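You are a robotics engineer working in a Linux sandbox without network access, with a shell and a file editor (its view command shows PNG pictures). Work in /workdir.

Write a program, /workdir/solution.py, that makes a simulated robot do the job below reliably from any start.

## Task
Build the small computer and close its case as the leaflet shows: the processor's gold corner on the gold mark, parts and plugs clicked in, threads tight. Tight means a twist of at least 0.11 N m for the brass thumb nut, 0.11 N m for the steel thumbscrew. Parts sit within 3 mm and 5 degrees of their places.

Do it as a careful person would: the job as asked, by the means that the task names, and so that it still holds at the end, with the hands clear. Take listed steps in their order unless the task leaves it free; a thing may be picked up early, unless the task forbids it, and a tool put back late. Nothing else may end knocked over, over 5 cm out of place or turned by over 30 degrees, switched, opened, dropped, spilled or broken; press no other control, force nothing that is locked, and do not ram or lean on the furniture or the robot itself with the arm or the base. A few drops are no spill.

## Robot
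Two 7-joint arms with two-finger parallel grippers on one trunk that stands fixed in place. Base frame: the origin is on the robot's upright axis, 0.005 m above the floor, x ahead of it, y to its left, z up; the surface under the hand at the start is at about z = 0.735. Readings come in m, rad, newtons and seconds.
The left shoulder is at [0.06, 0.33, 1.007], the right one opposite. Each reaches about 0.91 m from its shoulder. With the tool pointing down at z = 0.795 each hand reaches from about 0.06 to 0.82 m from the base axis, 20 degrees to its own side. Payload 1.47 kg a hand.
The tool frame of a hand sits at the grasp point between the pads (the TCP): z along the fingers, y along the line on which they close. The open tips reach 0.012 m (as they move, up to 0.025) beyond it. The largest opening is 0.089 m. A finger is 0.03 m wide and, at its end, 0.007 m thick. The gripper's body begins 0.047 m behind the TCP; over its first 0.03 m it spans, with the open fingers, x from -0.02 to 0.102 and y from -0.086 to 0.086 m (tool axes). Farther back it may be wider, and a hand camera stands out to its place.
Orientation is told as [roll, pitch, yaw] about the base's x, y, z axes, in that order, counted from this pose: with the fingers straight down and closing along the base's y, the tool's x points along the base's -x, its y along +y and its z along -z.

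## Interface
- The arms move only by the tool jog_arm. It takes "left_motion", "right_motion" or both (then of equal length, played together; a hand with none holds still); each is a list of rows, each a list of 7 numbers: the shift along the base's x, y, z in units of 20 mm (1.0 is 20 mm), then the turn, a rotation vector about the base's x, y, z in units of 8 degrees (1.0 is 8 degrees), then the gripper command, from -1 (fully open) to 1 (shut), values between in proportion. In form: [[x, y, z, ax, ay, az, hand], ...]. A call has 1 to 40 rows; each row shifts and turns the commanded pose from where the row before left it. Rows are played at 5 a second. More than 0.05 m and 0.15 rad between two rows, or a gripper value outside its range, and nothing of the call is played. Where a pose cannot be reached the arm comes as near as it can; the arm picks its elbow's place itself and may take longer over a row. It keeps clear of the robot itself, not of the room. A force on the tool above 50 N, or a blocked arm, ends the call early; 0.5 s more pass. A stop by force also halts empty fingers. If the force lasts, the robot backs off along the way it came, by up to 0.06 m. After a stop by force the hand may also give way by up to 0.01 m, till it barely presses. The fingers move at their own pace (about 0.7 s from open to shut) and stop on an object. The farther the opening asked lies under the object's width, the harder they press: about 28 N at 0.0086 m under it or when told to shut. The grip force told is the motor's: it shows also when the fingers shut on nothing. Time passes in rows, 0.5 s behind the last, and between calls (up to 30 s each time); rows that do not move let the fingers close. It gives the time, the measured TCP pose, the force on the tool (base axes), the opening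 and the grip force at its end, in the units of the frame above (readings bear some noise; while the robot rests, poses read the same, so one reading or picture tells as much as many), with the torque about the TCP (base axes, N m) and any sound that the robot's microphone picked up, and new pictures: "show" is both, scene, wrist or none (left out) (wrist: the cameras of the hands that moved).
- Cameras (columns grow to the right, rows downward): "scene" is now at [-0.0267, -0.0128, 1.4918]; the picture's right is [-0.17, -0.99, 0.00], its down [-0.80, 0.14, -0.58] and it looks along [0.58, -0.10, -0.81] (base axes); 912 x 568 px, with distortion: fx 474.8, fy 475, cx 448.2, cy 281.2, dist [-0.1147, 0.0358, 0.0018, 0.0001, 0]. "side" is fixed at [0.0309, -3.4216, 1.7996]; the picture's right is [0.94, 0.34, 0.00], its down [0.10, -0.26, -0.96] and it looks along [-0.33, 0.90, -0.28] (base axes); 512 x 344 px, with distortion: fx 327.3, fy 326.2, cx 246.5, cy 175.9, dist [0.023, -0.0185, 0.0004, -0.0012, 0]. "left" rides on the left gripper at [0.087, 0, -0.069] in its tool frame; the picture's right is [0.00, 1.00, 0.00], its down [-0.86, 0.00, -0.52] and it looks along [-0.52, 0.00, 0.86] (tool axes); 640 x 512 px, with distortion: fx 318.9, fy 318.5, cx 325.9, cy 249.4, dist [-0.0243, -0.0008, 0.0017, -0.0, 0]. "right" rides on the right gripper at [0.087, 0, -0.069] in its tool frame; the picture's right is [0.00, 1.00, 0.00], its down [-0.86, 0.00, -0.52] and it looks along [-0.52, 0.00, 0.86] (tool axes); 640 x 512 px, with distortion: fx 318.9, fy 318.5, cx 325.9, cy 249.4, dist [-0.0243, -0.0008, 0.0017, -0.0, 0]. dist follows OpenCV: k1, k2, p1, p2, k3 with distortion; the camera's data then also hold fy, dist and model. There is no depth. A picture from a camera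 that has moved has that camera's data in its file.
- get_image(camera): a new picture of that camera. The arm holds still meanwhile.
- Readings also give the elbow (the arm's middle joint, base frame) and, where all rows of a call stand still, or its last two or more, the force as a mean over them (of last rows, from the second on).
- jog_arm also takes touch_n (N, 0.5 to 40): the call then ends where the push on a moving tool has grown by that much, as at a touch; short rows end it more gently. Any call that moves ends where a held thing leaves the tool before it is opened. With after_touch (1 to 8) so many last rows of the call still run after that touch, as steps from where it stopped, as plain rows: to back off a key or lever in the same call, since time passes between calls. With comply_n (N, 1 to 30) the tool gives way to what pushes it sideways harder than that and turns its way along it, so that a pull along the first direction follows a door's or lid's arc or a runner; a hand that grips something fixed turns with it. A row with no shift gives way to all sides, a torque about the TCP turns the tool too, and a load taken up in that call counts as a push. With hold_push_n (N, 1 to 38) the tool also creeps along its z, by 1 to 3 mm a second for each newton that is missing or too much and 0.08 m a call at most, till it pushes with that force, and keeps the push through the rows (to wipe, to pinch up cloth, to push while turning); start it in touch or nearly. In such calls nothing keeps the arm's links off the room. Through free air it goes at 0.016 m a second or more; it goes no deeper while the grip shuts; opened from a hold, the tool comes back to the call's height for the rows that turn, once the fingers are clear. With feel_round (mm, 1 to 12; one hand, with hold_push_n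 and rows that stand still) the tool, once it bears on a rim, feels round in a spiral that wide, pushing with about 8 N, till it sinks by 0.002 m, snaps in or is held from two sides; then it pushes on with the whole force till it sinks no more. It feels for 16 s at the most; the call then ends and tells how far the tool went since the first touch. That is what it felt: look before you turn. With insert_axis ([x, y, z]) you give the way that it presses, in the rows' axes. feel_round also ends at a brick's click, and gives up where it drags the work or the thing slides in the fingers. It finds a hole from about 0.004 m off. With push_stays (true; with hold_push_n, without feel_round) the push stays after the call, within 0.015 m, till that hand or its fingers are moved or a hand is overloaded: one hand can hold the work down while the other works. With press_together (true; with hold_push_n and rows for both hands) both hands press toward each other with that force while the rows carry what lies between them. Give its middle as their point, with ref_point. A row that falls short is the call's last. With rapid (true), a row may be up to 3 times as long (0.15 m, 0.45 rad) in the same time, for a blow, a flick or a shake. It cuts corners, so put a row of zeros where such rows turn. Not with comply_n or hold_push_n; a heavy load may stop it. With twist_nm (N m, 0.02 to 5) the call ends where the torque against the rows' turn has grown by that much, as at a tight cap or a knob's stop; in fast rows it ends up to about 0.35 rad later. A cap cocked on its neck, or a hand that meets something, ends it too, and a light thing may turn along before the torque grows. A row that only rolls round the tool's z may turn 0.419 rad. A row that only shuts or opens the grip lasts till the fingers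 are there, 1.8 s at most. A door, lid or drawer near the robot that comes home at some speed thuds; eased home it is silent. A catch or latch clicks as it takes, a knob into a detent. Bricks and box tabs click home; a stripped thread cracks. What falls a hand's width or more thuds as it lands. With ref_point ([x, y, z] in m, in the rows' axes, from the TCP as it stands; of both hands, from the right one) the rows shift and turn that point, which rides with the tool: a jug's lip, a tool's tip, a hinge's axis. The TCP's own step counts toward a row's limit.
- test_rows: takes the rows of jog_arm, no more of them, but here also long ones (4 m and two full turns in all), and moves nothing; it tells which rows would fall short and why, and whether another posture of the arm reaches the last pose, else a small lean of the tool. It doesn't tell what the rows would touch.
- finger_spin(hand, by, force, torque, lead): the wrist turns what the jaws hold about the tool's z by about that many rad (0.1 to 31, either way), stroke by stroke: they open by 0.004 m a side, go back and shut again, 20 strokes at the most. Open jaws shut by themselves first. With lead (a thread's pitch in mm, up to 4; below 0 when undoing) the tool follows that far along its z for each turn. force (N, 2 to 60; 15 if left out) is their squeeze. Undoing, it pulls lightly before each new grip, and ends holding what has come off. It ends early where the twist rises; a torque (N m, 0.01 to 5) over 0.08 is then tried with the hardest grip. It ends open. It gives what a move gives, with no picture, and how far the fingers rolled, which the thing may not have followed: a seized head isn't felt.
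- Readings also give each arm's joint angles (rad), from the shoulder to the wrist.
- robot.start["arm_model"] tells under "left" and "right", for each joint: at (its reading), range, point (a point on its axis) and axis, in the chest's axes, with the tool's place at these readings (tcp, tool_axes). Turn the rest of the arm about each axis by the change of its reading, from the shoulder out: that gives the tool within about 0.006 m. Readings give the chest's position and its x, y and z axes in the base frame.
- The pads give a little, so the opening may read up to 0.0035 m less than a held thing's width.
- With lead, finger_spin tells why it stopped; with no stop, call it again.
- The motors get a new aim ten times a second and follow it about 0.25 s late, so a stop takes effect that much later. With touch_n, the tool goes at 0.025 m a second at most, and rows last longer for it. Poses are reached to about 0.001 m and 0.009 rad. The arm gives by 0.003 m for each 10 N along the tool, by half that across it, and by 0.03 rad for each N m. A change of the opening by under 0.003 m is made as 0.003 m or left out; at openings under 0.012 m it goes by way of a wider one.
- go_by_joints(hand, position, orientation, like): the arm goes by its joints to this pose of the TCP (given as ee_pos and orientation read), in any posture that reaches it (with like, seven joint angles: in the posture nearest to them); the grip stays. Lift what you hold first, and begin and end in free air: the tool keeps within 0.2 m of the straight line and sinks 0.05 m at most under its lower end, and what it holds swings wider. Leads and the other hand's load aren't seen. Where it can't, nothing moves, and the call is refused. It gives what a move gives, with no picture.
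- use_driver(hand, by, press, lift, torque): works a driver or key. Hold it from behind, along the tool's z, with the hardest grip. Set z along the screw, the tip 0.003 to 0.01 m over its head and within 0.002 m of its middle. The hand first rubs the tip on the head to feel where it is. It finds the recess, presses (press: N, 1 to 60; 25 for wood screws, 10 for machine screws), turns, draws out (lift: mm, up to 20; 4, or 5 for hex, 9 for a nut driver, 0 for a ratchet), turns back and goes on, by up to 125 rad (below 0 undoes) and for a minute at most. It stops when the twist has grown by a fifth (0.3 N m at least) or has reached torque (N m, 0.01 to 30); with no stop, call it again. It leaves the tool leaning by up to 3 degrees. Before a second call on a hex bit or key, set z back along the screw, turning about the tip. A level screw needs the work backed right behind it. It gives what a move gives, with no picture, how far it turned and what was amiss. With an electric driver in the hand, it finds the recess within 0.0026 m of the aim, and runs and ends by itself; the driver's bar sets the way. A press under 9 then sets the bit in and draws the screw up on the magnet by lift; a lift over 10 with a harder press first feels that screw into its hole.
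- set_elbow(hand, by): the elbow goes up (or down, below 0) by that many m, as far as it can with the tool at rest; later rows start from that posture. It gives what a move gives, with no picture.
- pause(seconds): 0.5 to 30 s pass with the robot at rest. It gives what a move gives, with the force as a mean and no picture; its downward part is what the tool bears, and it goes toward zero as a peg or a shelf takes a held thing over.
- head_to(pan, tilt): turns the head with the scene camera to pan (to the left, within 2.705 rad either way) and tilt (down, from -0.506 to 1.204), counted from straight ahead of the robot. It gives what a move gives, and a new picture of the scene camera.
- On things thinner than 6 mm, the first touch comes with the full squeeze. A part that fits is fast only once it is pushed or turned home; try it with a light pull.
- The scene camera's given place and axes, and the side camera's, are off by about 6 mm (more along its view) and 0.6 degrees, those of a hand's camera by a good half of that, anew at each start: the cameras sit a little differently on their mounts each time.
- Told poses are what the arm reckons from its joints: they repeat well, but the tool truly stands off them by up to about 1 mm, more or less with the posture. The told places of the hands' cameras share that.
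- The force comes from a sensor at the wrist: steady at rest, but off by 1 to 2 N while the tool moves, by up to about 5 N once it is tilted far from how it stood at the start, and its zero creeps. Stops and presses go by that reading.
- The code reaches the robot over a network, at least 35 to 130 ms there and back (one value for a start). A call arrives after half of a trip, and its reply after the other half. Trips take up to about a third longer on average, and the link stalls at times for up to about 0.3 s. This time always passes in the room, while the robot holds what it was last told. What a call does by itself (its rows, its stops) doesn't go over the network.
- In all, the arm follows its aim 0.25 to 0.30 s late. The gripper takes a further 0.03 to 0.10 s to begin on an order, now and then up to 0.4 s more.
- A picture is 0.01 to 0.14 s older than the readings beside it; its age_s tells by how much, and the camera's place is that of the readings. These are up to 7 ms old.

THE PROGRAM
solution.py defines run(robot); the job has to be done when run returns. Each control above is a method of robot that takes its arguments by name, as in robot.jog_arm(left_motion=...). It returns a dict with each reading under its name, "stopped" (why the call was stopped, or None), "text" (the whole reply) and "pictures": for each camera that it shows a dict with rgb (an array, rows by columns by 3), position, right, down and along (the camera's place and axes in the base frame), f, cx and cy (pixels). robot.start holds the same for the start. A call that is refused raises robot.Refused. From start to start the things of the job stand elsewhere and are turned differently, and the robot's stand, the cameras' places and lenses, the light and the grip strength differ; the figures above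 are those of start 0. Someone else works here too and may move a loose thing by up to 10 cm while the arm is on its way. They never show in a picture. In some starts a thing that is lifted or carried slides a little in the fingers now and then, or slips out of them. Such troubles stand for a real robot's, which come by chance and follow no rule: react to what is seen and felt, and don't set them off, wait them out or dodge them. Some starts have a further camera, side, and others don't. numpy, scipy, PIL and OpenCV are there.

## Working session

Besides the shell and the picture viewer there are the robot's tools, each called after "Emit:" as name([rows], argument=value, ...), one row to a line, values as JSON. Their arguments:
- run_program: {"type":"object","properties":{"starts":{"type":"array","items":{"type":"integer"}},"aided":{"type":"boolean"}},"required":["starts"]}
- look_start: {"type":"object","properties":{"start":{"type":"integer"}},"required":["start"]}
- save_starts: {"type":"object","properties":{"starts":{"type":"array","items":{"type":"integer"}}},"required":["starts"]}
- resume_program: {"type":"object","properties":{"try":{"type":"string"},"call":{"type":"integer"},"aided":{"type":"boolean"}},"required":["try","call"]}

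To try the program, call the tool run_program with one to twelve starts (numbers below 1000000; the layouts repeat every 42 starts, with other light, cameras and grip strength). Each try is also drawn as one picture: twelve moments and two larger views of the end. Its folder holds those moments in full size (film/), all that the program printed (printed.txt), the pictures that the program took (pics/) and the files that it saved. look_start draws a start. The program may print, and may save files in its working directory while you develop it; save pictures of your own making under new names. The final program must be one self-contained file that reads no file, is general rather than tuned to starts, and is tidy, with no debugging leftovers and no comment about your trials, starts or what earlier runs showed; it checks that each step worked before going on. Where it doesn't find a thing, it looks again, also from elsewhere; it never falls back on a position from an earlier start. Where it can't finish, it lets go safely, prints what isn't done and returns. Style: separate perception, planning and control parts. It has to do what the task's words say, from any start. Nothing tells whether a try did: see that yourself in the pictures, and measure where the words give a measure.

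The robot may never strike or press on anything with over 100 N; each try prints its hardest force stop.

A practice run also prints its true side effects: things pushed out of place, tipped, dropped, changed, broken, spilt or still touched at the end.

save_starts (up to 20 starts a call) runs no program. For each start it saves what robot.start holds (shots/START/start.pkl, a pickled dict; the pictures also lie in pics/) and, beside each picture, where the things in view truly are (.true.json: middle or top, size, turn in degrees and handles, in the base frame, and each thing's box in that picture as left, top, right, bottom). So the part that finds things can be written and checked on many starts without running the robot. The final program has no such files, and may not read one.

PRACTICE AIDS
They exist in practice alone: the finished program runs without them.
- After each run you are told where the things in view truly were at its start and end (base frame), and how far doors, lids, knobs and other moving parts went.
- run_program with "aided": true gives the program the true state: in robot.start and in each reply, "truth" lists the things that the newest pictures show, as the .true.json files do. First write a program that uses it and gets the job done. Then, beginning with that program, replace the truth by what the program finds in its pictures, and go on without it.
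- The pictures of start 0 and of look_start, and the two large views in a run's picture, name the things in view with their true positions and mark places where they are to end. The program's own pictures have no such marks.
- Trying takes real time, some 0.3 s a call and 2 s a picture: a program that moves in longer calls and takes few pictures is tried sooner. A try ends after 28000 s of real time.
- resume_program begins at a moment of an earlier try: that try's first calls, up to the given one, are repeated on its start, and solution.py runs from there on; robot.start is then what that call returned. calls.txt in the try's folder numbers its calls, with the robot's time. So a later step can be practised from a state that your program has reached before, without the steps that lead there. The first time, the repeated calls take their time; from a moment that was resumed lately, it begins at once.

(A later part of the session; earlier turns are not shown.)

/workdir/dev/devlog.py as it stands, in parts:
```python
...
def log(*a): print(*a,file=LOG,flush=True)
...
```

```bash
cd /workdir; cat src/r_hand.py src/t_job.py; cat src/c1_shapes.py; cat dev/exp.py; cat dev/full.py
```

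```text
# ======================================================================================
# Control: the hands, and the skills built from their moves
# ======================================================================================

TOOL_DOWN = pose(np.diag([-1.0, 1.0, -1.0]))


def orientation_of(T):
    """A tool pose's roll, pitch and yaw as the robot counts them. Where they are not unique, any of them will do."""
    with warnings.catch_warnings():
        warnings.simplefilter("ignore")
        return Rotation.from_matrix((T @ TOOL_DOWN)[:3, :3]).as_euler("xyz")


class Failed(Exception):
    """A step did not work out."""


class Refusal(Failed):
    """The robot would not make a move."""


class Stuck(Exception):
    """A hand cannot get free, so the arms must not move any more."""


class Hand:
    """One arm with its gripper and camera. Both hands share the robot's latest readings."""

    def __init__(self, robot, side, readings):
        self.robot, self.side, self.readings = robot, side, readings
        chest = pose(Rotation.from_matrix(np.array(readings["chest axes"]).T).as_matrix(), readings["chest position"])
        self.kinematics = Kinematics(robot.start["arm_model"][side], chest)
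        self.mount, self.error = np.eye(4), np.eye(4)
        self.aim, self.opening = self.T, self.width
        self.part, self.grip, self.fumbles = None, None, 0
        self.clicked, self.at_lead, self.trail = False, False, collections.deque(maxlen=8)

    def _reading(self, name):
        return np.array(self.readings[f"{self.side}_{name}"], float)

    @property
    def T(self):
        told = pose(Rotation.from_euler("xyz", self._reading("orientation")).as_matrix(), self._reading("ee_pos"))
        return self.error @ told @ TOOL_DOWN

    @property
    def joints(self):
        return self._reading("joint angles")

    @property
    def force(self):
        return self._reading("force")

    @property
    def width(self):
        return float(np.clip(self._reading("width"), 0, WIDEST))

    @property
    def load(self):
        """The box round the held part, in the tool's frame."""
        return self.part.bounds.at(inverse(self.grip.T)) if self.part else None

    @property
    def placed(self):
        return gripper_shape(self.width + bool(self.part) * MM).at(self.T)

    def correct(self, change):
        """Takes in by how much the tool truly stands off its reading; that holds until the arm swings elsewhere."""
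        self.error, self.aim = rigid(change @ self.error), rigid(change @ self.aim)
        if self.part:
            self.part.T = self.T @ inverse(self.grip.T)

    def _call(self, control, aim=None, **arguments):
        """Runs a control. The robot goes on from `aim`, or from where the tool is if the call ended early."""
        try:
            reply = getattr(self.robot, control)(**arguments)
        except self.robot.Refused as refusal:
            log("REFUSED", self.side, control, self.joints, {k: np.array(v) for k, v in arguments.items()}, self.readings["left_joint angles"], self.readings["right_joint angles"])  #DEV
            raise Refusal(f"the robot refused a move: {refusal}") from refusal
        self.readings.update(reply)
        reply["short"] = bool(reply["stopped"]) or any("out of reach" in name for name in reply)
        self.aim = self.T if aim is None or reply["short"] else aim
        if self.part:
            self.part.T = self.T @ inverse(self.grip.T)
        heard = str(reply.get("heard"))
        self.clicked = heard.rfind("snap") > heard.rfind("pop") or self.clicked and "pop" not in heard
        log_call(self, control, aim, arguments, reply)  #DEV
        if self.part and self.width < 0.5 * MM:
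            self.part.astray, self.part = True, None
            raise Failed("it slipped out of the fingers")
        if self.part and self.width < self.grip.width - 6 * MM:
            self.grip, self.fumbles = Grip(self.grip.T, self.width), np.inf
            raise Failed("it has twisted in the fingers")
        return reply

    def jog(self, targets, pace=0.2, rest=1, **options):
        """Moves straight through the poses at a pace in m/s, then rests for some rows."""
        grip, rows, before = float(np.clip(1 - self.opening / (WIDEST / 2), -1, 1)), [], self.aim
        for T in targets:
            step = step_between(before, T)
            count = int(np.ceil(max(np.linalg.norm(step[:3]) / (0.2 * pace), np.linalg.norm(step[3:]) / 0.12, 1e-6)))
            rows += [[*(step / count / np.repeat((0.02, 8 * DEG), 3)).tolist(), grip]] * count
            before = T
        rows += [[0.0] * 6 + [grip]] * rest
        for first in range(0, len(rows), 40):
            reply = self._call("jog_arm", before, **{f"{self.side}_motion": rows[first:first + 40]}, **options)
            if reply["short"]:
                break
        return reply

    def glide(self, *targets, **options):
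        """Moves straight through free air."""
        if self.jog(targets, **options)["short"]:
            raise Failed(f"the {self.side} hand was stopped on its way")

    def swing(self, *route, halvings=4):
        """Goes through postures by the joints. With a load the robot refuses some wide swings; those are made in halves."""
        for joints in route:
            self.correct(inverse(self.error))
            start, T = self.joints, self.kinematics.forward(joints)[0][0]
            try:
                if self._call("go_by_joints", T, hand=self.side, position=T[:3, 3].tolist(),
                              orientation=orientation_of(T).tolist(), like=joints.tolist())["short"]:
                    raise Failed(f"the {self.side} arm was stopped on its way")
                self.trail.append(start)
            except Refusal:
                if not halvings:
                    raise
                self.swing((start + joints) / 2, joints, halvings=halvings - 1)

    def touch(self, step, force, pace):
        """Goes on by a step, up to a touch; tells whether there was one."""
        return self.jog([shift(*step) @ self.aim], pace, touch_n=force)["short"]

    def loaded(self, T, force):
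        """The aim at which the springy arm stands at a pose with that much more force on the tool."""
        return stepped(T, -self.kinematics.give(self.joints) @ force)

    def wiggle(self, T, radius):
        """Circles round a pose, out to a radius and back, while pressing down lightly."""
        ways = [min(1, 3 * share, 3 - 3 * share) * bearing(1080 * share) for share in np.linspace(0, 1, 25)]
        self.jog([self.loaded(shift(*radius * way) @ T, 3.5 * Z - 1.5 * way) for way in ways], rest=2)

    def bear_down(self, force, zero):
        """Presses straight down with about that force."""
        self.jog([self.loaded(self.aim, force * Z + zero - self.force)], pace=0.02, rest=2)

    def ease(self):
        """Takes all force off without moving."""
        self.jog([self.T], pace=0.04, rest=2)

    def set_opening(self, opening):
        if abs(opening - self.opening) > MM:
            self.opening = opening
            self.jog([])

    def let_go(self, opening):
        self.part = None
        self.set_opening(opening)

    def look(self, partner):
        picture = self.robot.get_image(camera=self.side)["pictures"][self.side]
        view = View(picture, self.mount, Shape.join([self.placed, partner.placed]), self.joints)
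        view.told = self.error @ view.told
        save_view(view, self)  #DEV
        return view
SETBACKS = Failed, ValueError, IndexError, cv2.error  # the last three come of views that show nothing of use


def persist(skill, *arguments):
    """Tries a skill until it works; if it never does, the last failure stands."""
    for attempts_left in reversed(range(ATTEMPTS)):
        try:
            return skill(*arguments)
        except SETBACKS:
            log("FAILED", traceback.format_exc(0 if isinstance(sys.exc_info()[1], Failed) else 9).strip())  #DEV
            if not attempts_left:
                raise


def run(robot):
    builder = Builder(robot)
    try:
        try:
            persist(builder.survey)
            for part in builder.scene.parts:
                persist(builder.install, part)
        except SETBACKS as failure:
            print(f"Gave up, as {failure}.")
        persist(builder.stand_clear)
    except (*SETBACKS, Stuck) as failure:
        print(f"The hands stay where they are, as {failure}.")
    missing = [part.name for part in builder.scene.parts if not part.seated]
    print(f"Not done: {', '.join(missing)}." if missing else "The computer is built and its case is closed.")
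def spot(x, y, z, diameter, colour=BLACK):
    """A hole or print on a level face."""
    return rod(x, y, (z, z + 0.05), diameter, colour, hard=False)


def thumb_head(bottom, shoulder, top, colour):
    """The round head of a nut or screw, which is chamfered above its shoulder."""
    return rod(0, 0, (bottom, shoulder), 18, colour) + rod(0, 0, (shoulder, top), 16.4, colour, hard=False)


def case_shape():
    """The open case with its board: x toward the rear wall, y to the left, z up from the bench."""
    frame = (box((-116, 119), (-172, 176), (0, 5), DARK, sharp=False) + box((115, 117), (-168, 172), (5, 122), GREY)
             + box((-113, -111), (-168, 172), (5, 28), GREY) + box((-111, 115), (170, 172), (5, 28), GREY)
             + box((-111, 115), (-168, -166), (5, 28), GREY) + box((-10, 115), (-162.9, -82.1), (5, 45.3), STEEL)
             + well(span(100, 26), span(28, 61), (46, 74), 1.9, BLACK))
    for x, y in SCREW_PLACES:
        frame += box((96, 115), span(y, 16), (111, 122), GREY) + spot(x, y, 122, 4.6)
    for x, y in BAY_PLACES:
        frame += well(span(x, 8.6), span(y, 71.6), (5, 48), 1.7, ZINC)
    for x in (53.3, -21.2):
        frame += box(span(x, 12), (-81.5, -68.5), (5, 25.4), BLACK, sharp=False)
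    for y in (146.5, 106.5):
        frame += box((106, 115), span(y, 15), (16, 24), GREY)
    board = box((-102, 110), (-61, 164.8), (14.4, BOARD_TOP), BOARD_GREEN) + box(span(-3, 48), span(54, 48), (16, 21.7), WHITE)
    for k, side in itertools.product(range(4), (-1, 1)):
        lug = box((20.6, 23.8), span(side * 16.5, 7), (21.7, 25.7), WHITE, sharp=False)
        board += moved(shift_mm(-3, 54) @ turn(Z * k * np.pi / 2), lug)
    for x, y in STUD_PLACES:
        board += rod(x, y, (16, 28), 9, STEEL) + rod(x, y, (28, 40.6), 4, STEEL)
    for x in np.linspace(-28, 26, 7):
        board += rod(x, 94, (16, 23.4), 6.1, STEEL)
    for y in (2, -22):
        board += box(span(-3, 138.4), span(y, 6.5), (16, 22), BLACK)
        board += box(span(-70, 8), span(y, 6.4), (22, 33.3), WHITE) + box(span(64, 8), span(y, 6.4), (22, 33.3), WHITE)
    for y, top in (((50, 68), 42.5), ((28, 44), 33.4), ((6, 22), 44.3), ((-32, -2), 29.3)):
        board += box((86, 115), y, (16, top), STEEL)
    board += (well(span(-60, 32.8), span(130, 32.8), (16, 20.3), 1.9, BLACK) + box(span(-60, 22), span(130, 22), (16, 17), STEEL)
              + well(span(-85.8, 3.8), span(77, 20.8), (16, 23.7), 1.6, BLACK)
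              + well(span(22, 50.8), span(-49, 9.8), (16, 23.4), 1.7, WHITE) + well(span(-60, 14.6), span(-50, 5.4), (16, 23), 1.5, RED)
              + well(span(60, 36.4), span(151, 3), (16, 24.3), 2.2, WHITE) + well(span(60, 22.4), span(111, 3), (16, 24.3), 2.2, WHITE))
    return Shape.of(frame, board)


def tray_shape():
    """The tray, from the middle of the processor's stand; its block has holes for nuts and screws."""
    return Shape.of(box(44, (-277, 33), (0, 4), GREY), box(30, (-272, -97), (4, TRAY_TOP), GREY), box(29, 29, (4, 16), GREY),
                    well(span(0, 4), span(-57, 21), (4, 13.5), 2.8, GREY),
                    *(spot(0, y, TRAY_TOP, 9) for y in NUT_HOLES), *(spot(0, y, TRAY_TOP, 4.2) for y in SCREW_HOLES))


def card_rack_shape():
    solids = box(152, (-92, 86), (0, 4), GREY)
    for y in (63, 25):
        solids += box(100, span(y, 8), (4, 9), GREY, sharp=False)
    for y in (-14, -60):
        solids += box((-54, 48), span(y, 8), (4, 13), GREY, sharp=False) + box((-54, -45), span(y, 8), (4, 25), GREY, sharp=False)
    return Shape.of(solids)


def card_shape(colour, port_colour, tab):
    return Shape.of(box((-51.5, 50.6), 1.6, (8.5, 64.3), colour), box(span(-2, tab), 1.6, (0, 8.5), BRASS, sharp=False),
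                    box((50.6, 51.6), (-16, 2), (8, 76), STEEL), box((32.6, 50.6), (-13.8, -0.8), (16, 56), port_colour),
                    box(span(-13.5, 16.2), (-2.3, -0.8), span(38, 16), BLACK))


def fan_shape():
    """The case fan, upright, with the struts of its hub toward +x."""
    face = spot(0, 0, 12.5, 56.6, (40, 65, 100)) + rod(0, 0, (12.5, 12.6), 25.2, WHITE, hard=False)
    for x, y in itertools.product((-25, 25), repeat=2):
        face += spot(x, y, 12.5, 4.1, DARK)
    struts = box(57, 3.4, (12.5, 12.6), WHITE, hard=False) + box(3.4, 57, (12.5, 12.6), WHITE, hard=False)
    return Shape.of(box(25, 60, (0, 60), WHITE), moved(shift_mm(z=30) @ turn(Y * np.pi / 2), face + struts),
                    moved(shift_mm(z=30) @ turn(Y * -np.pi / 2), face))


def hood_shapes():
    """The hood, which is open below and at the rear, and its bulk."""
    handle = box(span(-10, 17.4), 109, (140, 151.5), (70, 68, 62))
    for y in (-49, 49):
        handle += box(span(-10, 17.4), span(y, 11), (118.3, 140), (70, 68, 62))
    sheets = (box(235.7, 345.6, (107, 118.3), DARK) + box((-117.85, -116.3), 342.6, (0, 107), DARK)
              + box(235.7, (171.3, 172.8), (0, 107), DARK) + box(235.7, (-172.8, -171.3), (0, 107), DARK)
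              + spot(102, 78, 118.3, 6) + spot(102, -78, 118.3, 6))
    vents = [spot(x, y, 118.3, 5) for x in np.linspace(-64, 44, 13) for y in np.linspace(88, 142, 7)]
    return Shape.of(sheets, handle, *vents), Shape.of(box(236, 346, (0, 118.3), DARK), handle)


STUD_PLACES, SCREW_PLACES = ((41, 54), (-47, 54)), ((104, 80), (104, -76))
BAY_PLACES = ((-32.1, -122.8), (-62.1, -122.8), (-92.1, -122.8))
BOARD_TOP, TRAY_TOP, NUT_HOLES, SCREW_HOLES = 16, 17, (-117, -162), (-207, -252)

CASE, TRAY, CARD_RACK, FAN = case_shape(), tray_shape(), card_rack_shape(), fan_shape()
HOOD, HOOD_BULK = hood_shapes()
CASE_BULK = Shape.of(box(235, (-172, 175), (0, 50), GREY), box((83, 117), (-168, 172), (0, 122), GREY),
                     box((-40, 83), (-165, -50), (0, 85), GREY))
BENCH = Shape.of(box((0, 710), (-1247, 0), (-30, 0), BENCH_BLUE))
WALLS = Shape.of(box(4000, (22, 500), (-700, 1500), WHITE), box((720, 1200), 4000, (-700, 1500), WHITE))
TRUNK = Shape.of(box((-100, 200), 940, (700, 745), DARK), box((-160, 0), 150, (700, 1560), DARK))
LEAFLET = Shape.of(moved(turn(Y * 30 * DEG), box((0, 2), 420, (0, 297), WHITE)),
                   *(box((x, 150), 420, (0, 1.7 * x), GREY, sharp=False) for x in (25, 60, 100)))
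FLOOR = Shape.of(box(9000, 9000, (-20, 0), (150, 140, 115), sharp=False))
DISK_RACK = Shape.of(box(116, 90, (0, 4), GREY), *(well(span(x, 8), span(0, 71.2), (4, 29.4), 2.7, GREY) for x in (-40, 0, 40)))
PROCESSOR = Shape.of(box(40, 40, (0, 1.9), CARD_GREEN), box(37, 37, (1.9, 4.8), (185, 182, 185)))
COOLER = Shape.of(box(58, 57, (3, 25.5), ZINC), box(58, 58, (25.5, 39.8), BLACK), box(36, 36, (0, 3), ORANGE, sharp=False),
                  box(106, 16, (1.5, 3.2), STEEL), spot(44, 0, 3.2, 5), spot(-44, 0, 3.2, 5), spot(0, 0, 39.8, 22, DARK))
HEAT_SINK = Shape.of(box(32, 32, (0, 4), COPPER), *(box(32, span(y, 1.4), (4, 19.7), COPPER) for y in np.linspace(-15.3, 15.3, 8)))
NUT = Shape.of(rod(0, 0, (0, 38.6), 8, BRASS), thumb_head(38.6, 48, 48.8, BRASS))
SCREW = Shape.of(rod(0, 0, (0, 8.3), 3.5, NICKEL), rod(0, 0, (8.3, 12), 10.5, NICKEL), thumb_head(12, 21.5, 22, NICKEL))
CELL = Shape.of(moved(shift_mm(z=10) @ turn(Y * np.pi / 2), rod(0, 0, 3.2, 20, STEEL)))
MEMORY = Shape.of(box(133, 1.4, (0, 31.5), BOARD_GREEN), box(124, 6.8, (8, 34), BLUE))
SOUND_CARD, NETWORK_CARD = card_shape((140, 35, 35), BLACK, 21), card_shape(CARD_GREEN, STEEL, 35)
DISK = Shape.of(box(7, 70, (0, 100), DARK), box(7.1, 60, (27, 95.5), (175, 172, 165), hard=False))
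POWER_PLUG = Shape.of(box(50, 9.2, (0, 7.2), BLACK), box(52, 10.6, (7.2, 29.3), DARK), rod(0, 0, (29.3, 37), 6.8, DARK))
DATA_PLUG = Shape.of(box(14, 4.9, (0, 7.2), BLACK), box(15.7, 7.6, (7.2, 29.3), RED), rod(0, 0, (29.3, 34.5), 6, RED))
ONLY={91:'data_plug power_plug^',95:'data_plug power_plug^',88:'data_plug power_plug^',90:'data_plug power_plug^',97:'memory data_plug power_plug^',96:'memory data_plug power_plug^'}; ATTEMPTS=5; SKIP=True; SEED=3
def run(robot):
    N=int(os.getcwd().split('start')[-1]); B=Builder(Tap(robot)); known='/workdir/known/%d.pkl'%N
    if SKIP and os.path.exists(known):
        M,F=pickle.load(open(known,'rb'))
        for h in B.hands: h.mount[:]=M[h.side]
        for t,T in zip(B.scene.things,F): t.T=T
        for h in B.hands: B.park(h)
    else:
        persist(B.survey); pickle.dump(({h.side:h.mount for h in B.hands},[t.T for t in B.scene.things]),open(known,'wb'))
    pickle.dump(({h.side:h.mount for h in B.hands},B.scene.case.T),open('cal.pkl','wb')); pickle.dump([t.T for t in B.scene.things],open('found.pkl','wb'))
    pickle.dump({k:v for k,v in robot.start.items() if k!='pictures'},open(known.replace('.pkl','_start.pkl'),'wb'))
    log('survey cpu',time.process_time())
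    for part in B.scene.parts:
        if spec(N,part) is None: continue
        TAG[0]=part.name.replace(' ','-'); log('PART',part.name,'cpu %.0f'%time.process_time()); before(B,part,N)
        try: persist(B.install,part)
        except Stuck as x: print('STUCK',part.name); [B.look(h) for h in B.hands]; return
        except Exception as x:
            print('FAILED',part.name,repr(x)[:80]); log('GAVE UP',traceback.format_exc())
            for h in B.hands:
                if h.part:
                    B.look(h)
                    if part.meeting is not None: return
                    try: persist(B.set_aside,h)
                    except Failed: h.let_go(h.width+0.01); h.jog([shift(z=0.05)@h.aim]); part.T=None
    persist(B.stand_clear); log('END cpu',time.process_time())
def spec(N,part): return next((o for o in ONLY[N].split() if o.strip('!^~').replace('_',' ') in part.name),None)
class Tap:
    def __init__(s,r): s.r=r
    def __getattr__(s,k): return getattr(s.r,k)
    def get_image(s,**k):
        d=s.r.get_image(**k)
        if d.get('truth'): pickle.dump(d['truth'],open('u_%03d.pkl'%(NCALL[0]+1),'wb'))
        return d
ARM={}; ASIDE=set(); _lift,_swing,_put=Builder.lift,Hand.swing,Builder.put_in
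def armed(h): return (ARM.get(h.part) or [0])[0]
def drop(h):
    p=h.part; log('DROP',p.name,pp(h.T)); ARM[p].pop(0)
    h.set_opening(min(h.width+0.008,WIDEST)); h.jog([],rest=2); h.set_opening(0)
def lift(B,h,height):
    _lift(B,h,height); m=armed(h)
    if m<0: h.jog([shift(z=-m)@h.aim],touch_n=7) if h.part.meeting is not None else h.glide(shift(z=-m)@h.aim); drop(h)
def swing(h,*route,**k):
    m=armed(h)
    if m>0 and route:
        way=[h.joints,*route]; x=m*len(route); i=int(x); _swing(h,*way[1:i+1],way[i]+(way[i+1]-way[i])*(x-i)); drop(h)
    _swing(h,*route,**k)
def put(B,st):
    p=st.hand.part
    if p not in ASIDE: return _put(B,st)
    B.set_aside(st.hand); B.search(p); p.seat=inverse(B.scene.case.T)@p.T; p.seated=True
Builder.lift,Hand.swing,Builder.put_in=lift,swing,put
def before(B,part,N):
    o=spec(N,part); r=np.random.default_rng([SEED,N,B.scene.parts.index(part)])
    if '~' in o: ASIDE.add(part)
    ARM[part]=[-r.uniform(0.002,0.02) if part.meeting is not None else -r.uniform(0.001,0.1) if r.random()<0.45 or part is B.scene.hood else r.uniform(0.1,0.9) for _ in range(o.count('!'))]

_press=Builder.press
def press(B,h,zero,floor,most):
    N=int(os.getcwd().split('start')[-1])
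    return _press(B,h,zero,floor,7 if h.part and most>22 and h.width>0.009 and '^' in (spec(N,h.part) or '') else most)
Builder.press=press
def _wrap():
    N=int(os.getcwd().split('start')[-1]); sv,ins=Builder.survey,Builder.install
    def survey(B):
        sv(B); M={h.side:h.mount for h in B.hands}; F=[t.T for t in B.scene.things]
        pickle.dump((M,B.scene.case.T),open('cal.pkl','wb')); pickle.dump(F,open('found.pkl','wb'))
        pickle.dump((M,F),open('known.pkl','wb')); pickle.dump({k:v for k,v in B.hands[0].robot.start.items() if k!='pictures'},open('known_start.pkl','wb'))
    def install(B,part):
        TAG[0]=part.name.replace(' ','-'); log('PART',part.name,'cpu %.0f'%time.process_time()); return ins(B,part)
    Builder.survey,Builder.install=survey,install
_wrap()
```

```bash
cd /workdir; cat dev/t_h2.py; cat dev/t_plugs3.py; cat dev/fits.py; cat dev/dry.sh; cat dev/t_pl5.py; cat dev/devlog.py
```

```text
exec(open('/workdir/dev/fits.py').read())
log=lambda *a:None; note_fit=lambda *a:None
for run in sorted(os.path.basename(d) for r in sys.argv[1:] for d in glob.glob(f'/workdir/runs/{r}_*')):
    L=open(f'/workdir/runs/{run}/log.txt').read().split('\n')
    ns={int(os.path.basename(f).split('_')[1]) for f in glob.glob(f'/workdir/runs/{run}/f_*.pkl')}
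    for n in sorted(ns):
        if n+1 not in ns: continue
        S,p,V,d=load_fit(run,n); S2,p2,V2,d2=load_fit(run,n+1)
        if len(V)!=1 or len(V2)!=1 or p.name!=p2.name or gap(V[0].T,V2[0].T)[1]<.3: continue
        pads=V[0].T@inverse(CAMERA_ON_TOOL)@shift(z=.015); T0=p.T; out=[]; Ts=[]
        for views in (V,V+V2):
            p.T=T0; S.follow_held(p,views,pads); a=p.T
            s=S.follow(p,V2,(1.2,1.2,.5),.7,facing(unit(p.centre-V2[0].eye),Z,p.centre),(3,3,2,1,1,1)); Ts.append(p.T); out.append(s)
        g=gap(*Ts); g=(np.linalg.norm(apply(Ts[0],p.middle)-apply(Ts[1],p.middle))*1e3,np.degrees(np.arccos(min(1,Ts[0][:3,2]@Ts[1][:3,2]))) if p.pitch else g[1]/DEG)
        print(run.replace('_start',':'),n,p.name.split()[-1] if 'plug' not in p.name else p.name[:4],'%.2f %.2f d %.1f a %.1f'%(*out,*g),flush=True)
import glob,re,sys
name=sys.argv[1]
for f in sorted(glob.glob('/workdir/runs/0[23][0-9]*/log.txt')):
    if not any('/'+r in f for r in sys.argv[2:]): continue
    L=[re.sub(r'\s+',' ',l).replace('[ ','[').replace(' ]',']') for l in open(f)]
    try: a=next(i for i,l in enumerate(L) if l.startswith('PART '+name))
    except StopIteration: continue
    out=[];on=False
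    for l in L[a+1:]:
        if l.startswith('PART') and name not in l: break
        if l.startswith(' seat cost'): on=True; out.append('lean%s'%l.split()[-2])
        m=re.search(r'follow .* near (\S+) far (\S+) c (\S+) n \d+ moved \[(.*)\]',l)
        if m and on:
            v=[float(x) for x in m.group(4).split()]; out.append('(%s/%s %.1f %.1f %.1f r%.1f)'%(m.group(1)[1:],m.group(2)[1:],v[0],v[1],v[2],v[4]))
        m=re.search(r'FELT .*\[(.*)\]',l)
        if m:
            v=[float(x) for x in m.group(1).split()]; out.append('FELT %.1f %.1f %.1f'%tuple(v[:3])); on=False
        if 'FAILED' in l:
            out.append('X')
            if len(out)>2: break
    print(f.split('/')[-2].replace('_start',':'),' '.join(out)[:150])
# usage: fits.py run n1 n2 ... [size=..] [cols=..] ; overlays of noted fits
exec(open('/workdir/dev/lab.py').read())
def load_fit(run,n):
    d=pickle.load(open(sorted(glob.glob(f'/workdir/runs/{run}/f_{int(n):03d}_*.pkl'))[0],'rb')); S=Scene(parts_in_order())
    for t,T in zip(S.things,d['things']): t.T=T
    p=[p for p in S.things if p.name==d['part']][0]; V=[]
    for k,T in d['views']:
        v=load_view(glob.glob(f'/workdir/runs/{run}/v_{k:03d}_*.pkl')[0]); v.told=T; V.append(v)
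    return S,p,V,d
if __name__=='__main__' and sys.argv[0].endswith('fits.py'):
    o=dict(size=300,cols=4,pad=25,dots=1); o.update({a.split('=')[0]:int(a.split('=')[1]) for a in sys.argv if '=' in a}); ims=[]
    for a in sys.argv[1:]:
        if 'start' in a: run=a
        elif '=' not in a:
          for n in ([a] if a.isdigit() else sorted({int(os.path.basename(f).split('_')[1]) for f in glob.glob(f'/workdir/runs/{run}/f_*{a}*.pkl')})):
            S,p,V,d=load_fit(run,n)
            for v in V:
                px=v.project(p.bounds.at(d['T']).corners()); lo=np.maximum(px.min(0)-o['pad'],0).astype(int); hi=np.minimum(px.max(0)+o['pad'],(640,512)).astype(int)
                ims.append(overlay(v,p.shape.at(d['T']),S.scenery(p),crop=(*lo,*hi),size=o['size'],dots=o['dots']))
    mont(ims,o['cols'],1)
#!/bin/bash
cd /workdir; export OMP_NUM_THREADS=1 OPENBLAS_NUM_THREADS=1
python3 dev/t_dry.py "$@" 2>&1 | tee /tmp/dry_$1.out | grep -vE "^      #|over seat|down\?|clicked|pressed|started|centre by|RESULT|watch $|FELT|top at|cpu" | sed 's/\[[^]]*\]//g' | tr -d '\n' | sed 's/PART/\n/g; s/== /\n==/g; s/  */ /g' | grep -E "==|pick|FAILED|GAVEUP" | cut -c1-${W:-400}
exec(open('/workdir/dev/lab.py').read()); exec(open('/workdir/dev/fake.py').read())
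log=lambda *a:None; log_call=lambda *a:None
for i in [int(a) for a in sys.argv[1:]] or [*range(32),100,105]:
  out=[]
  for name in ('data plug','power plug'):
    B,S,P,p=state(i,name)
    c=P.costs_to_seat(p); G=[*p.grips,*p.spare_grips]
    st=P.picking(p,c); out.append(st and (st.hand.side[0],(G+[st.grip]).index(st.grip),round(float(st.cost),1),round(float(P.picking_cost(p,shift(y=-1)@S.hood.T)),1)))
  D=inverse(S.case.T)@S.hood.T
  if any(not o or o[2]>o[3]+.1 for o in out): print(i,(D[:2,3]*1e3).round(),round(yaw_of(D)/DEG),out)
import pickle, time, traceback, os, sys
cv2.setNumThreads(1)
LOG=open('log.txt','w')
np.set_printoptions(precision=2,suppress=True,linewidth=200,legacy='1.25')
def log(*a): print(*a,file=LOG,flush=True)
NCALL=[0]; TAG=['survey']
PLAIN=('time','stopped','text','pictures','short','truth','chest position','chest axes','head pan, tilt')
def pp(T): return np.r_[T[:3,3]*1e3,Rotation.from_matrix(T[:3,:3]).as_euler('xyz',degrees=True)].round(1)
def tw(A,B): return (twist_between(A,B)*np.repeat((1e3,1/DEG),3)).round(2)
def log_call(hand,control,aim,arguments,reply):
    NCALL[0]+=1
    extra={k:v for k,v in reply.items() if k not in PLAIN and not k.startswith(('left_','right_','stopped','stops so')) and 'joints allow' not in k}
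    opts={k:v for k,v in arguments.items() if k not in('hand','position','orientation','like','insert_axis') and 'motion' not in k}
    if 'like' in arguments and np.abs(hand.joints-arguments['like']).max()>0.12: extra['UNLIKE']=(hand.joints-arguments['like']).round(2).tolist()
    log('      #%d t=%.1f'%(NCALL[0],reply['time']),hand.side[0].upper(),control[:3],opts or '','p',(hand.T[:3,3]*1e3).round(1),'err',None if aim is None else ((hand.T-aim)[:3,3]*1e3).round(1),'F',hand.force.round(1),'w %.1f'%(hand.width*1e3),(reply['stopped'] or '').replace('the force on the tool changed by as much as was asked','TOUCH').split('; the commanded')[0],extra or '',*(['q',hand.joints] if 'like' in arguments else []))
def save_view(v,hand):
    NCALL[0]+=1; v.n=NCALL[0]
    pickle.dump(dict(touch=None,rgb=v.rgb,told=v.told,K=v.K,dist=v.dist,tool=hand.T,width=hand.width,side=hand.side,q=hand.joints,tag=TAG[0],blinds=[getattr(v.blinds,n) for n in Shape.FIELDS]),open('v_%03d_%s_%s.pkl'%(NCALL[0],hand.side,TAG[0]),'wb'))
def note_fit(scene,part,fit,views):
    if views: pickle.dump(dict(part=part.name,guess=part.T,T=fit.T,views=[(v.n,v.T) for v in views],things=[t.T for t in scene.things]),open('f_%03d_%s%s.pkl'%(NCALL[0],TAG[0],'' if isinstance(part,Part) else '_holder'),'wb'))
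def note_trace(B,part,pairs,views):
    pickle.dump(dict(part=part.name,former=B.overview.T,pairs=[(a.n,b.n) for a,b in pairs],views=[v.n for v in views],things=[(t.T,getattr(t,'home',None),getattr(t,'seated',0),t.misses) for t in B.scene.things]),open('t_%03d_%s.pkl'%(NCALL[0],TAG[0]),'wb'))
```

```bash
cd /workdir; python3 dev/t_plugs3.py "power plug" 025 027 031; cat src/d_vision.py
```

```text
025:66 lean21.7 (.41/.34 0.7 0.5 -1.0 r-0.0) FELT -0.7 0.0 4.0
025:67 lean-21.9 (.40/.43 -0.8 -0.1 0.3 r-1.5) FELT 0.2 -0.4 2.6
025:68 lean0.1 (.43/.44 0.2 0.0 -0.3 r1.6) FELT -0.3 -0.3 2.8
025:69 lean21.9 (.38/.42 -1.4 -0.4 -0.9 r-2.4) (.42/.42 -0.2 -0.1 0.9 r3.1) (.32/.32 1.1 -0.0 0.7 r1.4) FELT 1.3 -1.2 2.0
025:71 lean-21.8 (.42/.64 -4.4 0.3 3.5 r-1.7) (.68/.68 -0.2 -0.1 0.5 r0.0) FELT -0.2 0.4 4.0
025:72 lean21.9 (.41/.50 1.9 0.4 -3.6 r-2.2) FELT 0.6 0.2 3.3
025:73 lean0.1 (.54/.43 1.0 0.6 -1.4 r-0.5) FELT -0.2 0.1 3.9
025:85 lean-0.1 (.49/.48 -0.4 -0.1 0.1 r1.5) FELT 0.7 -0.2 3.0
025:86 X lean-21.7 (.37/.41 1.6 -0.1 1.2 r-0.2) FELT 0.9 0.2 5.3
025:87 lean21.9 (.35/.21 0.7 0.4 -2.2 r0.6) FELT 1.0 0.3 4.0
027:88 X lean-21.7 (.38/.47 2.2 0.0 3.1 r2.0) (.43/.40 -0.1 0.1 1.7 r3.5) (.47/.49 1.8 -0.1 1.8 r-1.1) FELT -1.0 -0.2 3.9 X
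027:89 lean-21.9 (.46/.51 -0.4 -0.3 1.7 r-0.4) FELT -0.6 0.2 0.4
027:90 lean0. (.49/.50 0.1 -0.0 0.4 r1.0) FELT -0.7 -0.2 4.3
027:91 lean-0.3 (.60/.61 -0.3 0.7 -0.1 r-0.1) FELT 0.1 -0.1 3.8
027:92 lean-21.6 (.44/.52 -0.4 0.3 0.5 r-1.0) FELT -0.2 0.1 4.4
027:93 lean-22. (.46/.49 -1.0 0.0 0.6 r0.3) FELT 0.1 -0.4 3.4
027:94 X lean-0.1 (.52/.52 -0.5 0.2 0.3 r0.1) FELT 0.3 -0.0 -0.0
027:95 lean0.1 (.56/.56 -0.2 0.2 1.0 r-0.8) FELT 1.1 0.1 3.2
027:96 lean0. (.57/.59 -0.0 0.3 -0.0 r0.5) FELT 0.1 -0.3 4.4
027:97 lean-21.9 (.41/.43 0.1 -0.6 0.5 r-0.7) FELT 0.4 0.1 3.8
027:98 lean-21.7 (.43/.52 3.5 0.2 1.8 r0.2) (.46/.46 0.9 0.1 0.1 r0.5) FELT 1.2 0.2 4.1
027:99 lean0.1 (.52/.52 0.1 0.3 -0.8 r0.2) FELT 0.0 0.1 3.5
031:100 X X X
031:101 lean21.8 (.42/.28 0.2 0.2 0.2 r0.5) FELT -0.3 -0.4 3.7
031:102 lean-0.2 (.49/.48 0.1 -0.0 -0.6 r-0.3) FELT -0.1 -0.5 3.9
031:103 lean21.9 (.48/.34 -0.2 -0.1 0.6 r0.5) FELT -0.1 -0.7 2.9
031:104 lean0. (.50/.41 0.5 0.2 -0.5 r1.8) FELT -0.5 0.1 3.9
031:105 X X X
031:106 lean0.1 (.50/.51 -0.6 0.5 1.1 r1.0) FELT 0.2 0.4 2.9
031:107 lean-21.9 (.43/.47 -1.7 0.1 1.5 r3.8) (.44/.45 -0.7 0.1 2.8 r3.2) (.43/.43 1.4 -0.6 3.2 r0.8) FELT -2.9 -0.9 -2.0 X
031:108 lean-21.7 (.45/.49 -1.0 0.7 1.7 r0.2) FELT 0.3 -0.7 5.0
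031:109 lean-0.1 (.55/.56 0.1 0.1 -0.5 r1.3) FELT -0.5 -0.1 3.6
031:110 lean0.1 (.51/.52 -0.2 0.1 -0.2 r-1.1) FELT -0.1 -0.3 3.5
031:111 lean-0. (.54/.53 0.2 -0.2 -1.3 r1.3) FELT -0.4 -0.2 4.8
# ======================================================================================
# Perception: pictures, and fitting shapes to the edges in them
# ======================================================================================

LUMA = np.array([0.3, 0.5, 0.2], np.float32)


class View:
    """A picture of a hand's camera. `mount` is that camera's calibrated error, shared by its views."""

    def __init__(self, picture, mount, blinds, joints=None):
        self.rgb = np.ascontiguousarray(picture["rgb"], np.uint8)
        axes = np.array([picture["right"], picture["down"], picture["along"]]).T
        self.told = pose(Rotation.from_matrix(axes).as_matrix(), picture["position"])
        self.K = np.array([[picture["f"], 0, picture["cx"]], [0, picture.get("fy", picture["f"]), picture["cy"]], [0, 0, 1]])
        self.dist = np.array(picture.get("dist", np.zeros(5)), float)
        self.mount, self.blinds, self.joints = mount, blinds, joints
        self.touch = None  # where the finger tips were, if they touched the board meanwhile

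    @classmethod
    def imagined(cls, T):
        """A blank view from a camera pose, for telling what would be in sight."""
        blank = dict(zip(("right", "down", "along", "position"), T[:3].T), rgb=np.zeros((512, 640, 3), np.uint8), f=320, cx=320, cy=256)
        return cls(blank, np.eye(4), FLOOR[:0])

    @property
    def T(self):
        return self.told @ self.mount

    @property
    def eye(self):
        return self.T[:3, 3]

    def correct(self, change):
        self.told, self.blinds = change @ self.told, self.blinds.at(change)

    def project(self, points):
        local = apply(inverse(self.T), points)
        x, y = np.moveaxis(np.clip(local[..., :2] / np.maximum(local[..., 2:], 1e-4), -1.6, 1.6), -1, 0)
        k1, k2, p1, p2 = self.dist[:4]
        r2 = x * x + y * y
        bulge = 1 + k1 * r2 + k2 * r2 * r2
        return np.stack([self.K[0, 0] * (x * bulge + 2 * p1 * x * y + p2 * (r2 + 2 * x * x)) + self.K[0, 2],
                         self.K[1, 1] * (y * bulge + p1 * (r2 + 2 * y * y) + 2 * p2 * x * y) + self.K[1, 2]], -1)

    def shows(self, pixels, border=3):
        return np.all((pixels >= border) & (pixels < np.array(self.rgb.shape[1::-1]) - 1 - border), -1)

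    def sample(self, pixels):
        """Colours at a two-dimensional array of pixels."""
        low, high = np.maximum(pixels.min((0, 1)) - 3, 0).astype(int), (pixels.max((0, 1)) + 4).astype(int)
        smooth = cv2.GaussianBlur(self.rgb[low[1]:high[1], low[0]:high[0]].astype(np.float32), (0, 0), 0.6)
        return cv2.remap(smooth, (pixels - low).astype(np.float32), None, cv2.INTER_LINEAR, borderMode=cv2.BORDER_REPLICATE)


class Edges:
    """The edges of a placed shape that one view shows, with the change of colour expected across each."""
    STEP = 0.5

    def __init__(self, view, shape, scenery, spacing):
        eye, focal = view.eye, view.K[0, 0]
        points, tangents, owners = shape.outline(eye, spacing / focal)
        keep = view.shows(view.project(points)) & (np.abs(np.sum(unit(points - eye) * tangents, 1)) < 0.95)
        points, tangents, owners = points[keep], tangents[keep], owners[keep]
        depth = np.linalg.norm(points - eye, axis=1)
        rays = unit(points - eye)
        across = unit(np.cross(rays, tangents))
        world = Shape.join([shape, scenery, view.blinds])
        distance, index, normal = (a.reshape(2, len(points), *a.shape[1:]) for a in
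                                   world.cast(eye, np.concatenate([rays + s * across / focal for s in (-0.2, 0.2)])))
        colour = world.colour[index] * (0.62 + 0.38 * normal[..., 2:])
        contrast = 2 * (colour[1] - colour[0]) / (colour.sum(0) + 40) * (index.min(0) >= 0)[:, None]
        keep = ((distance.min(0) > depth * (1 - 3 / focal)) & (index == owners).any(0)
                & ((np.abs(contrast).max(1) > 0.15) | (np.sum(normal[0] * normal[1], 1) < 0.5)))
        self.view, self.points, self.owners, self.contrast = view, points[keep], owners[keep], contrast[keep]
        self.mirroring = np.all(world.colour[self.owners] == NICKEL, 1) & (depth[keep] < 0.17)  # it may mirror the dark hand
        self.inward = np.diff((index[:, keep] < len(shape)).astype(int), axis=0)[0]
        self.pixels = view.project(self.points)
        self.along = unit(view.project(self.points + tangents[keep] * 1e-4) - self.pixels)
        self.normal = self.along[:, ::-1] * (1, -1)
        gain = np.sum((view.project(self.points + across[keep] * 1e-4) - self.pixels) * self.normal, 1) / 1e-4
        self.normal *= np.sign(gain)[:, None]
        self.pull = across[keep] * np.abs(gain)[:, None]
        self.weight = np.clip(np.abs(self.contrast).max(1) / 0.6, 0.35, 1)

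    def jacobian(self, T):
        """Pixels that each edge moves across itself for a shift and turn of the shape in its own frame."""
        pull = self.pull @ T[:3, :3]
        return np.c_[pull, np.cross(apply(inverse(T), self.points), pull)]

    def response(self, reach):
        """How much the picture looks like each edge at offsets of up to `reach` pixels across it."""
        count = int(reach / self.STEP) + 1
        if not len(self.points):
            return np.zeros((0, 2 * count - 1), np.float32)
        line = self.pixels[:, None] + self.normal[:, None] * (np.arange(-count, count + 1) * self.STEP)[:, None]
        profile = self.view.sample(np.concatenate([line + s * self.along[:, None] for s in (-1, 0, 1)], 1))
        profile = profile.reshape(len(line), 3, -1, 3).mean(1)
        slope = (profile[:, 2:] - profile[:, :-2]) / (profile.mean(1, keepdims=True) + 20)
        light, expected = slope @ LUMA, self.contrast @ LUMA
        sure = (np.abs(expected) > 0.55) & ~self.mirroring
        light = np.where(sure[:, None], np.maximum(light * np.sign(expected)[:, None], 0), 0.7 * np.abs(light))
        tint = self.contrast - self.contrast.mean(1, keepdims=True)
        tint /= np.maximum(np.linalg.norm(tint, axis=1, keepdims=True), 0.25)
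        return np.maximum(light + np.einsum("nsc,nc->ns", slope, tint), 0).astype(np.float32)


def twisted(T, twist):
    return rigid(T @ pose(turn(twist[3:])[:3, :3], twist[:3]))


def twist_between(A, B):
    D = inverse(A) @ B
    return np.r_[D[:3, 3], rotvec_of(D)]


def freedom(T, shifts, turns, frame=None):
    """How far a pose may be off (mm along, degrees about a frame's axes), as twists in its own frame."""
    local = inverse(T) @ (shift(*T[:3, 3]) if frame is None else frame)
    axes, origin = local[:3, :3].T, local[:3, 3]
    twists = np.block([[axes, np.zeros((3, 3))], [np.cross(origin, axes), axes]])
    sizes = np.r_[np.broadcast_to(shifts, 3) * MM, np.broadcast_to(turns, 3) * DEG]
    return (twists * sizes[:, None])[sizes > 0]


def peaks(response):
    """Offsets (pixels) and strengths (0 to 1) of the local maxima in rows of edge responses."""
    before, here, after = response[:, :-2], response[:, 1:-1], response[:, 2:]
    is_peak = (here > before) & (here >= after)
    nudge = np.clip((after - before) / (2 * np.maximum(2 * here - before - after, 1e-6)), -0.5, 0.5)
    offsets = (np.arange(here.shape[1]) - here.shape[1] // 2 + nudge) * Edges.STEP
    return offsets, is_peak * here ** 2 / (here ** 2 + 0.05 ** 2)


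@dataclass
class Fit:
    """A fitted pose; support is the share of the expected edges that the pictures show in place."""
    T: np.ndarray
    support: float = 0.0
    count: int = 0
    covariance: np.ndarray = None
    colour: float = 0.0
    presence: float = 0.0
    doubts: int = 0

    @property
    def merit(self):
        return self.support * (0.3 + self.colour) * (1 + 0.7 * self.presence) * min(1, self.count / 80) * 0.85 ** self.doubts


def search_edges(edges, T, free, tries):
    """The offsets (in units of the freedom, up to two) at which the edges best meet the pictures."""
    J = np.concatenate([e.jacobian(T) for e in edges]) @ free.T
    weight = np.concatenate([e.weight for e in edges])
    sway = np.sqrt(np.mean(J ** 2, 0))
    reach = float(np.clip(2.2 * np.linalg.norm(J, axis=1).max(), 4, 45))
    response = np.concatenate([e.response(reach) for e in edges])
    thin = slice(None, None, 1 + len(J) // 400)
    J, weight, response = J[thin].astype(np.float32), weight[thin].astype(np.float32), response[thin]
    response = response / (response + 0.08)
    response -= 0.6 * ndimage.uniform_filter1d(response, 17, axis=1)
    rows, random = np.arange(len(J)) * response.shape[1], np.random.default_rng(0)
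    offsets = np.vstack([np.zeros(len(free)), random.uniform(-2, 2, (2500, len(free)))])
    mesh = (np.prod(np.maximum(4 * sway, 1)) / len(offsets)) ** (1 / max(1, np.sum(4 * sway > 1)))
    for blur in (max(mesh, 1), max(mesh / 2, 0.7), max(mesh / 4, 0.4)):
        table = ndimage.maximum_filter1d(response, 1 + 2 * int(blur), axis=1).ravel()
        cells = np.clip(offsets.astype(np.float32) @ J.T / Edges.STEP + response.shape[1] / 2, 0, response.shape[1] - 1)
        ranked, best = offsets[np.argsort(-(table[cells.astype(np.int32) + rows] @ weight))[:200]], []
        while len(ranked) and len(best) < 6:
            best.append(ranked[0])
            ranked = ranked[np.linalg.norm((ranked - ranked[0]) * sway, axis=1) > max(1.2, blur)]
        scatter = random.normal(size=(150 * len(best), len(free))) * np.minimum(0.7 * blur / (sway + 1e-6), 0.7)
        offsets = np.vstack([best, np.clip(np.repeat(best, 150, 0) + scatter, -2.3, 2.3)])
    return best[:tries]


def settle_edges(edges, T, free, offset, reach):
    """Robust least squares from an offset: the step to take, the support and the step's covariance."""
    J = np.concatenate([e.jacobian(T) for e in edges]) @ free.T
    weight = np.concatenate([e.weight for e in edges])
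    places, strength = peaks(np.concatenate([e.response(reach) for e in edges]))
    step, rows = np.zeros(len(free)), np.arange(len(J))
    for width in np.geomspace(reach / 2.5, 0.6, 6):
        pull = strength / (1 + ((places - (J @ step)[:, None]) / width) ** 2) ** 2
        nearest = pull.argmax(1)
        weighted = J.T * (pull[rows, nearest] * weight) * 2
        information = weighted @ J + np.eye(len(free))
        step = np.linalg.solve(information, weighted @ places[rows, nearest] - offset)
    met = strength * np.exp(-((places - (J @ step)[:, None]) / 0.9) ** 4)
    return step, met.max(1) @ weight / weight.sum(), np.linalg.inv(information)


def fit_shape(shape, guess, free, views, scenery, spacing=4.0, tries=1):
    """The pose near a guess, within the given freedom, at which the shape's edges meet the pictures."""
    def edges_at(offset):
        T = twisted(guess, offset @ free)
        edges = [Edges(view, shape.at(T), scenery, spacing) for view in views]
        return T, edges, sum(len(e.points) for e in edges)

    best = Fit(guess)
    T, edges, count = edges_at(np.zeros(len(free)))
    if count < 10:
        return best
    for offset in search_edges(edges, T, free, tries) if tries else [np.zeros(len(free))]:
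        for reach in (5, 3):
            T, edges, count = edges_at(offset)
            if count < 10:
                break
            step, support, covariance = settle_edges(edges, T, free, offset, reach)
            offset = offset + step
        else:
            if support > best.support:
                best = Fit(twisted(guess, offset @ free), support, count, free.T @ covariance @ free)
    return best
```

```bash
cd /workdir; python3 - <<'E'
import glob,re,collections
c=collections.Counter(); n=0
for f in sorted(glob.glob('runs/0[123][0-9]_*/log.txt')):
    r=f.split('/')[1][:3]
    if r not in('018','022','025','027','031'): continue
    n+=1; part=None
    for l in open(f):
        if l.startswith('PART'): part=re.sub(r' cpu.*','',l[5:].strip())
        if l.startswith('FAILED') and ('slipped' in l or 'twisted' in l): c[part]+=1
print(n,c)
E
cat src/ee_trace.py | sed -n 1,90p
```

```text
46 Counter({'processor': 5, 'right memory module': 4, 'right thumbscrew': 3, 'clock cell': 3, 'case fan': 3, 'rear thumb nut': 2, 'heat sink': 2, 'cooler': 2, 'front thumb nut': 1, 'sound card': 1, 'network card': 1, 'left thumbscrew': 1})
def changes(view, earlier, level, alike):
    """How clearly (0 to 1) each pixel differs from an earlier view from the same station; mere shade counts only as far as `alike`."""
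    points = view.eye * (1, 1, 0) + [(x, y, level) for x in (-0.15, 0.15) for y in (-0.2, 0.2)]
    warp = cv2.findHomography(earlier.project(points), view.project(points))[0]
    old = cv2.warpPerspective(earlier.rgb, warp, view.rgb.shape[1::-1], borderMode=cv2.BORDER_REPLICATE)
    new, old = (np.log(cv2.GaussianBlur(rgb.astype(np.float32), (0, 0), 0.8) + 30) for rgb in (view.rgb, old))
    old += np.median(new - old, (0, 1))
    apart = cv2.medianBlur(new - np.clip(new, cv2.erode(old, None), cv2.dilate(old, None)), 3)
    shade = apart @ LUMA
    return 1 - np.exp(-np.sum((apart - shade[..., None]) ** 2, 2) / 0.06 ** 2 - (0.2 + alike) * (shade / 0.18) ** 2)


class Trace:
    """For each cell of the space over the bench: how much the changes in the views speak for (1) or against (-1) a lost part there."""
    CELL, LAYERS = 0.003, 55

    def __init__(self, part, former, pairs, bench, scenery):
        self.part, self.points = part, part.shape.inner_points(60)[0]
        corners = bench.corners()
        self.origin = np.r_[corners.min(0)[:2], corners[:, 2].max()]
        tops = np.zeros(self.cells(corners).max(0)[:2], np.float32)
        for cells in sorted(self.cells(scenery.corners()).reshape(-1, 8, 3), key=lambda cells: cells[:, 2].max()):
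            cv2.fillConvexPoly(tops, cv2.convexHull(cells[:, 1::-1].astype(np.int32)), float(cells[:, 2].max()))
        self.ground = self.origin[2] + self.CELL * cv2.erode(tops, np.ones((5, 5)))
        middles = self.origin + self.CELL * (np.dstack([*np.indices(tops.shape), 0 * tops]) + 0.5)
        self.volume, count = np.zeros((*tops.shape, self.LAYERS), np.float32), np.zeros((*tops.shape, self.LAYERS), np.uint8)
        for view, old in pairs:
            alike = kinship(view.rgb, part.shape).clip(0, 1)
            changed = changes(view, old, self.origin[2], alike)
            present = np.where(silhouette(view, part.shape.at(former)), np.maximum(1 - changed, 0.6 * alike), changed)
            hidden = silhouette(view, Shape.join([view.blinds, old.blinds]))[::3, ::3]
            for layer in reversed(range(self.LAYERS)):
                pixels = view.project(middles + layer * self.CELL * Z)
                shown = np.nonzero(view.shows(pixels))
                columns, rows = pixels[shown].round().astype(int).T
                seen, solid = ~hidden[rows // 3, columns // 3], tops[shown] > layer
                self.volume[(*shown, layer)] += seen * (2 * present[rows, columns] - 1)
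                count[(*shown, layer)] += seen
                hidden[rows[solid] // 3, columns[solid] // 3] = True
        self.volume /= count + np.float32(0.5)

    def cells(self, points):
        return ((points - self.origin) / self.CELL).astype(int)

    def look_up(self, table, points):
        return table.flat[np.ravel_multi_index(np.moveaxis(self.cells(points), -1, 0)[:table.ndim], table.shape, "clip")]

    def presence(self, T, offset=0):
        """How well the part fills the trace at a pose and an offset from it; either may be an array of them."""
        return self.look_up(self.volume, apply(T, self.points) + offset).mean(-1)

    def spots(self):
        """The places on the bench over which the trace is strongest."""
        blur = 0.5 * np.median(self.part.bounds.half) / self.CELL
        strength = functools.reduce(np.maximum, (cv2.GaussianBlur(layer.T.clip(0, 1) ** 2, (0, 0), blur) for layer in self.volume.T))
        is_peak = (strength == ndimage.maximum_filter(strength, int(2.5 * self.part.size / self.CELL))) & (strength > 0.02 + 0.4 * strength.max())
        cells = np.argwhere(is_peak)[np.argsort(-strength[is_peak])[:3]]
        log("  trace", [(((self.origin[:2] + self.CELL * cell) * 1e3).astype(int).tolist(), round(float(strength[tuple(cell)]), 2)) for cell in cells])  #DEV
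        return [self.origin + self.CELL * np.r_[cell + 0.5, 0] for cell in cells]

    def placement(self, spot, attitude, play):
        """How well the part fills the trace near a spot, on or over the ground and within some play of an attitude, and its pose then."""
        random, corners = np.random.default_rng(0), self.part.shape[self.part.shape.hard].corners()
        spreads, best = np.r_[0.4 * self.part.size * np.ones(2), 0.02, play, play, np.pi], np.r_[spot[:2], np.zeros(4)][None]
        for share, count in ((1, 1000), (0.3, 400), (0.1, 200)):
            options = np.vstack([best, np.repeat(best, count // len(best), 0) + share * spreads * random.normal(size=(count, 6))])
            poses = np.tile(np.eye(4), (len(options), 1, 1))
            poses[:, :3, :3], poses[:, :2, 3] = Rotation.from_euler("xyz", options[:, 3:]).as_matrix(), options[:, :2]
            poses, hover = poses @ attitude, options[:, 2].clip(0, None)
            points = apply(poses, self.points)
            foot = np.max(self.look_up(self.ground, points) - points[..., 2], 1) + points[..., 2].min(1)
            poses[:, 2, 3] += foot + hover - apply(poses, corners)[..., 2].min(1)
            scores = self.presence(poses) - 2 * hover
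            best, spreads[5] = options[np.argsort(-scores)[:10]], 0.5
        T = poses[scores.argmax()]
        return scores.max() * np.linalg.det(np.cov(apply(T, self.points)[:, :2].T)) ** 0.25, T

    def flat_poses(self):
        """Poses in which the part may lie: on each of its faces at each spot."""
        return [self.placement(spot, T, 0)[1] for spot in self.spots for T in self.part.rests]

    def tipped_poses(self):
        """The likeliest poses among all that the part can take."""
        options = [self.placement(spot, T, 10 * DEG) for T in self.part.rests + self.part.leanings() for spot in self.spots]
        return [T for _, T in sorted(options, key=lambda option: -option[0])[:16]]
```

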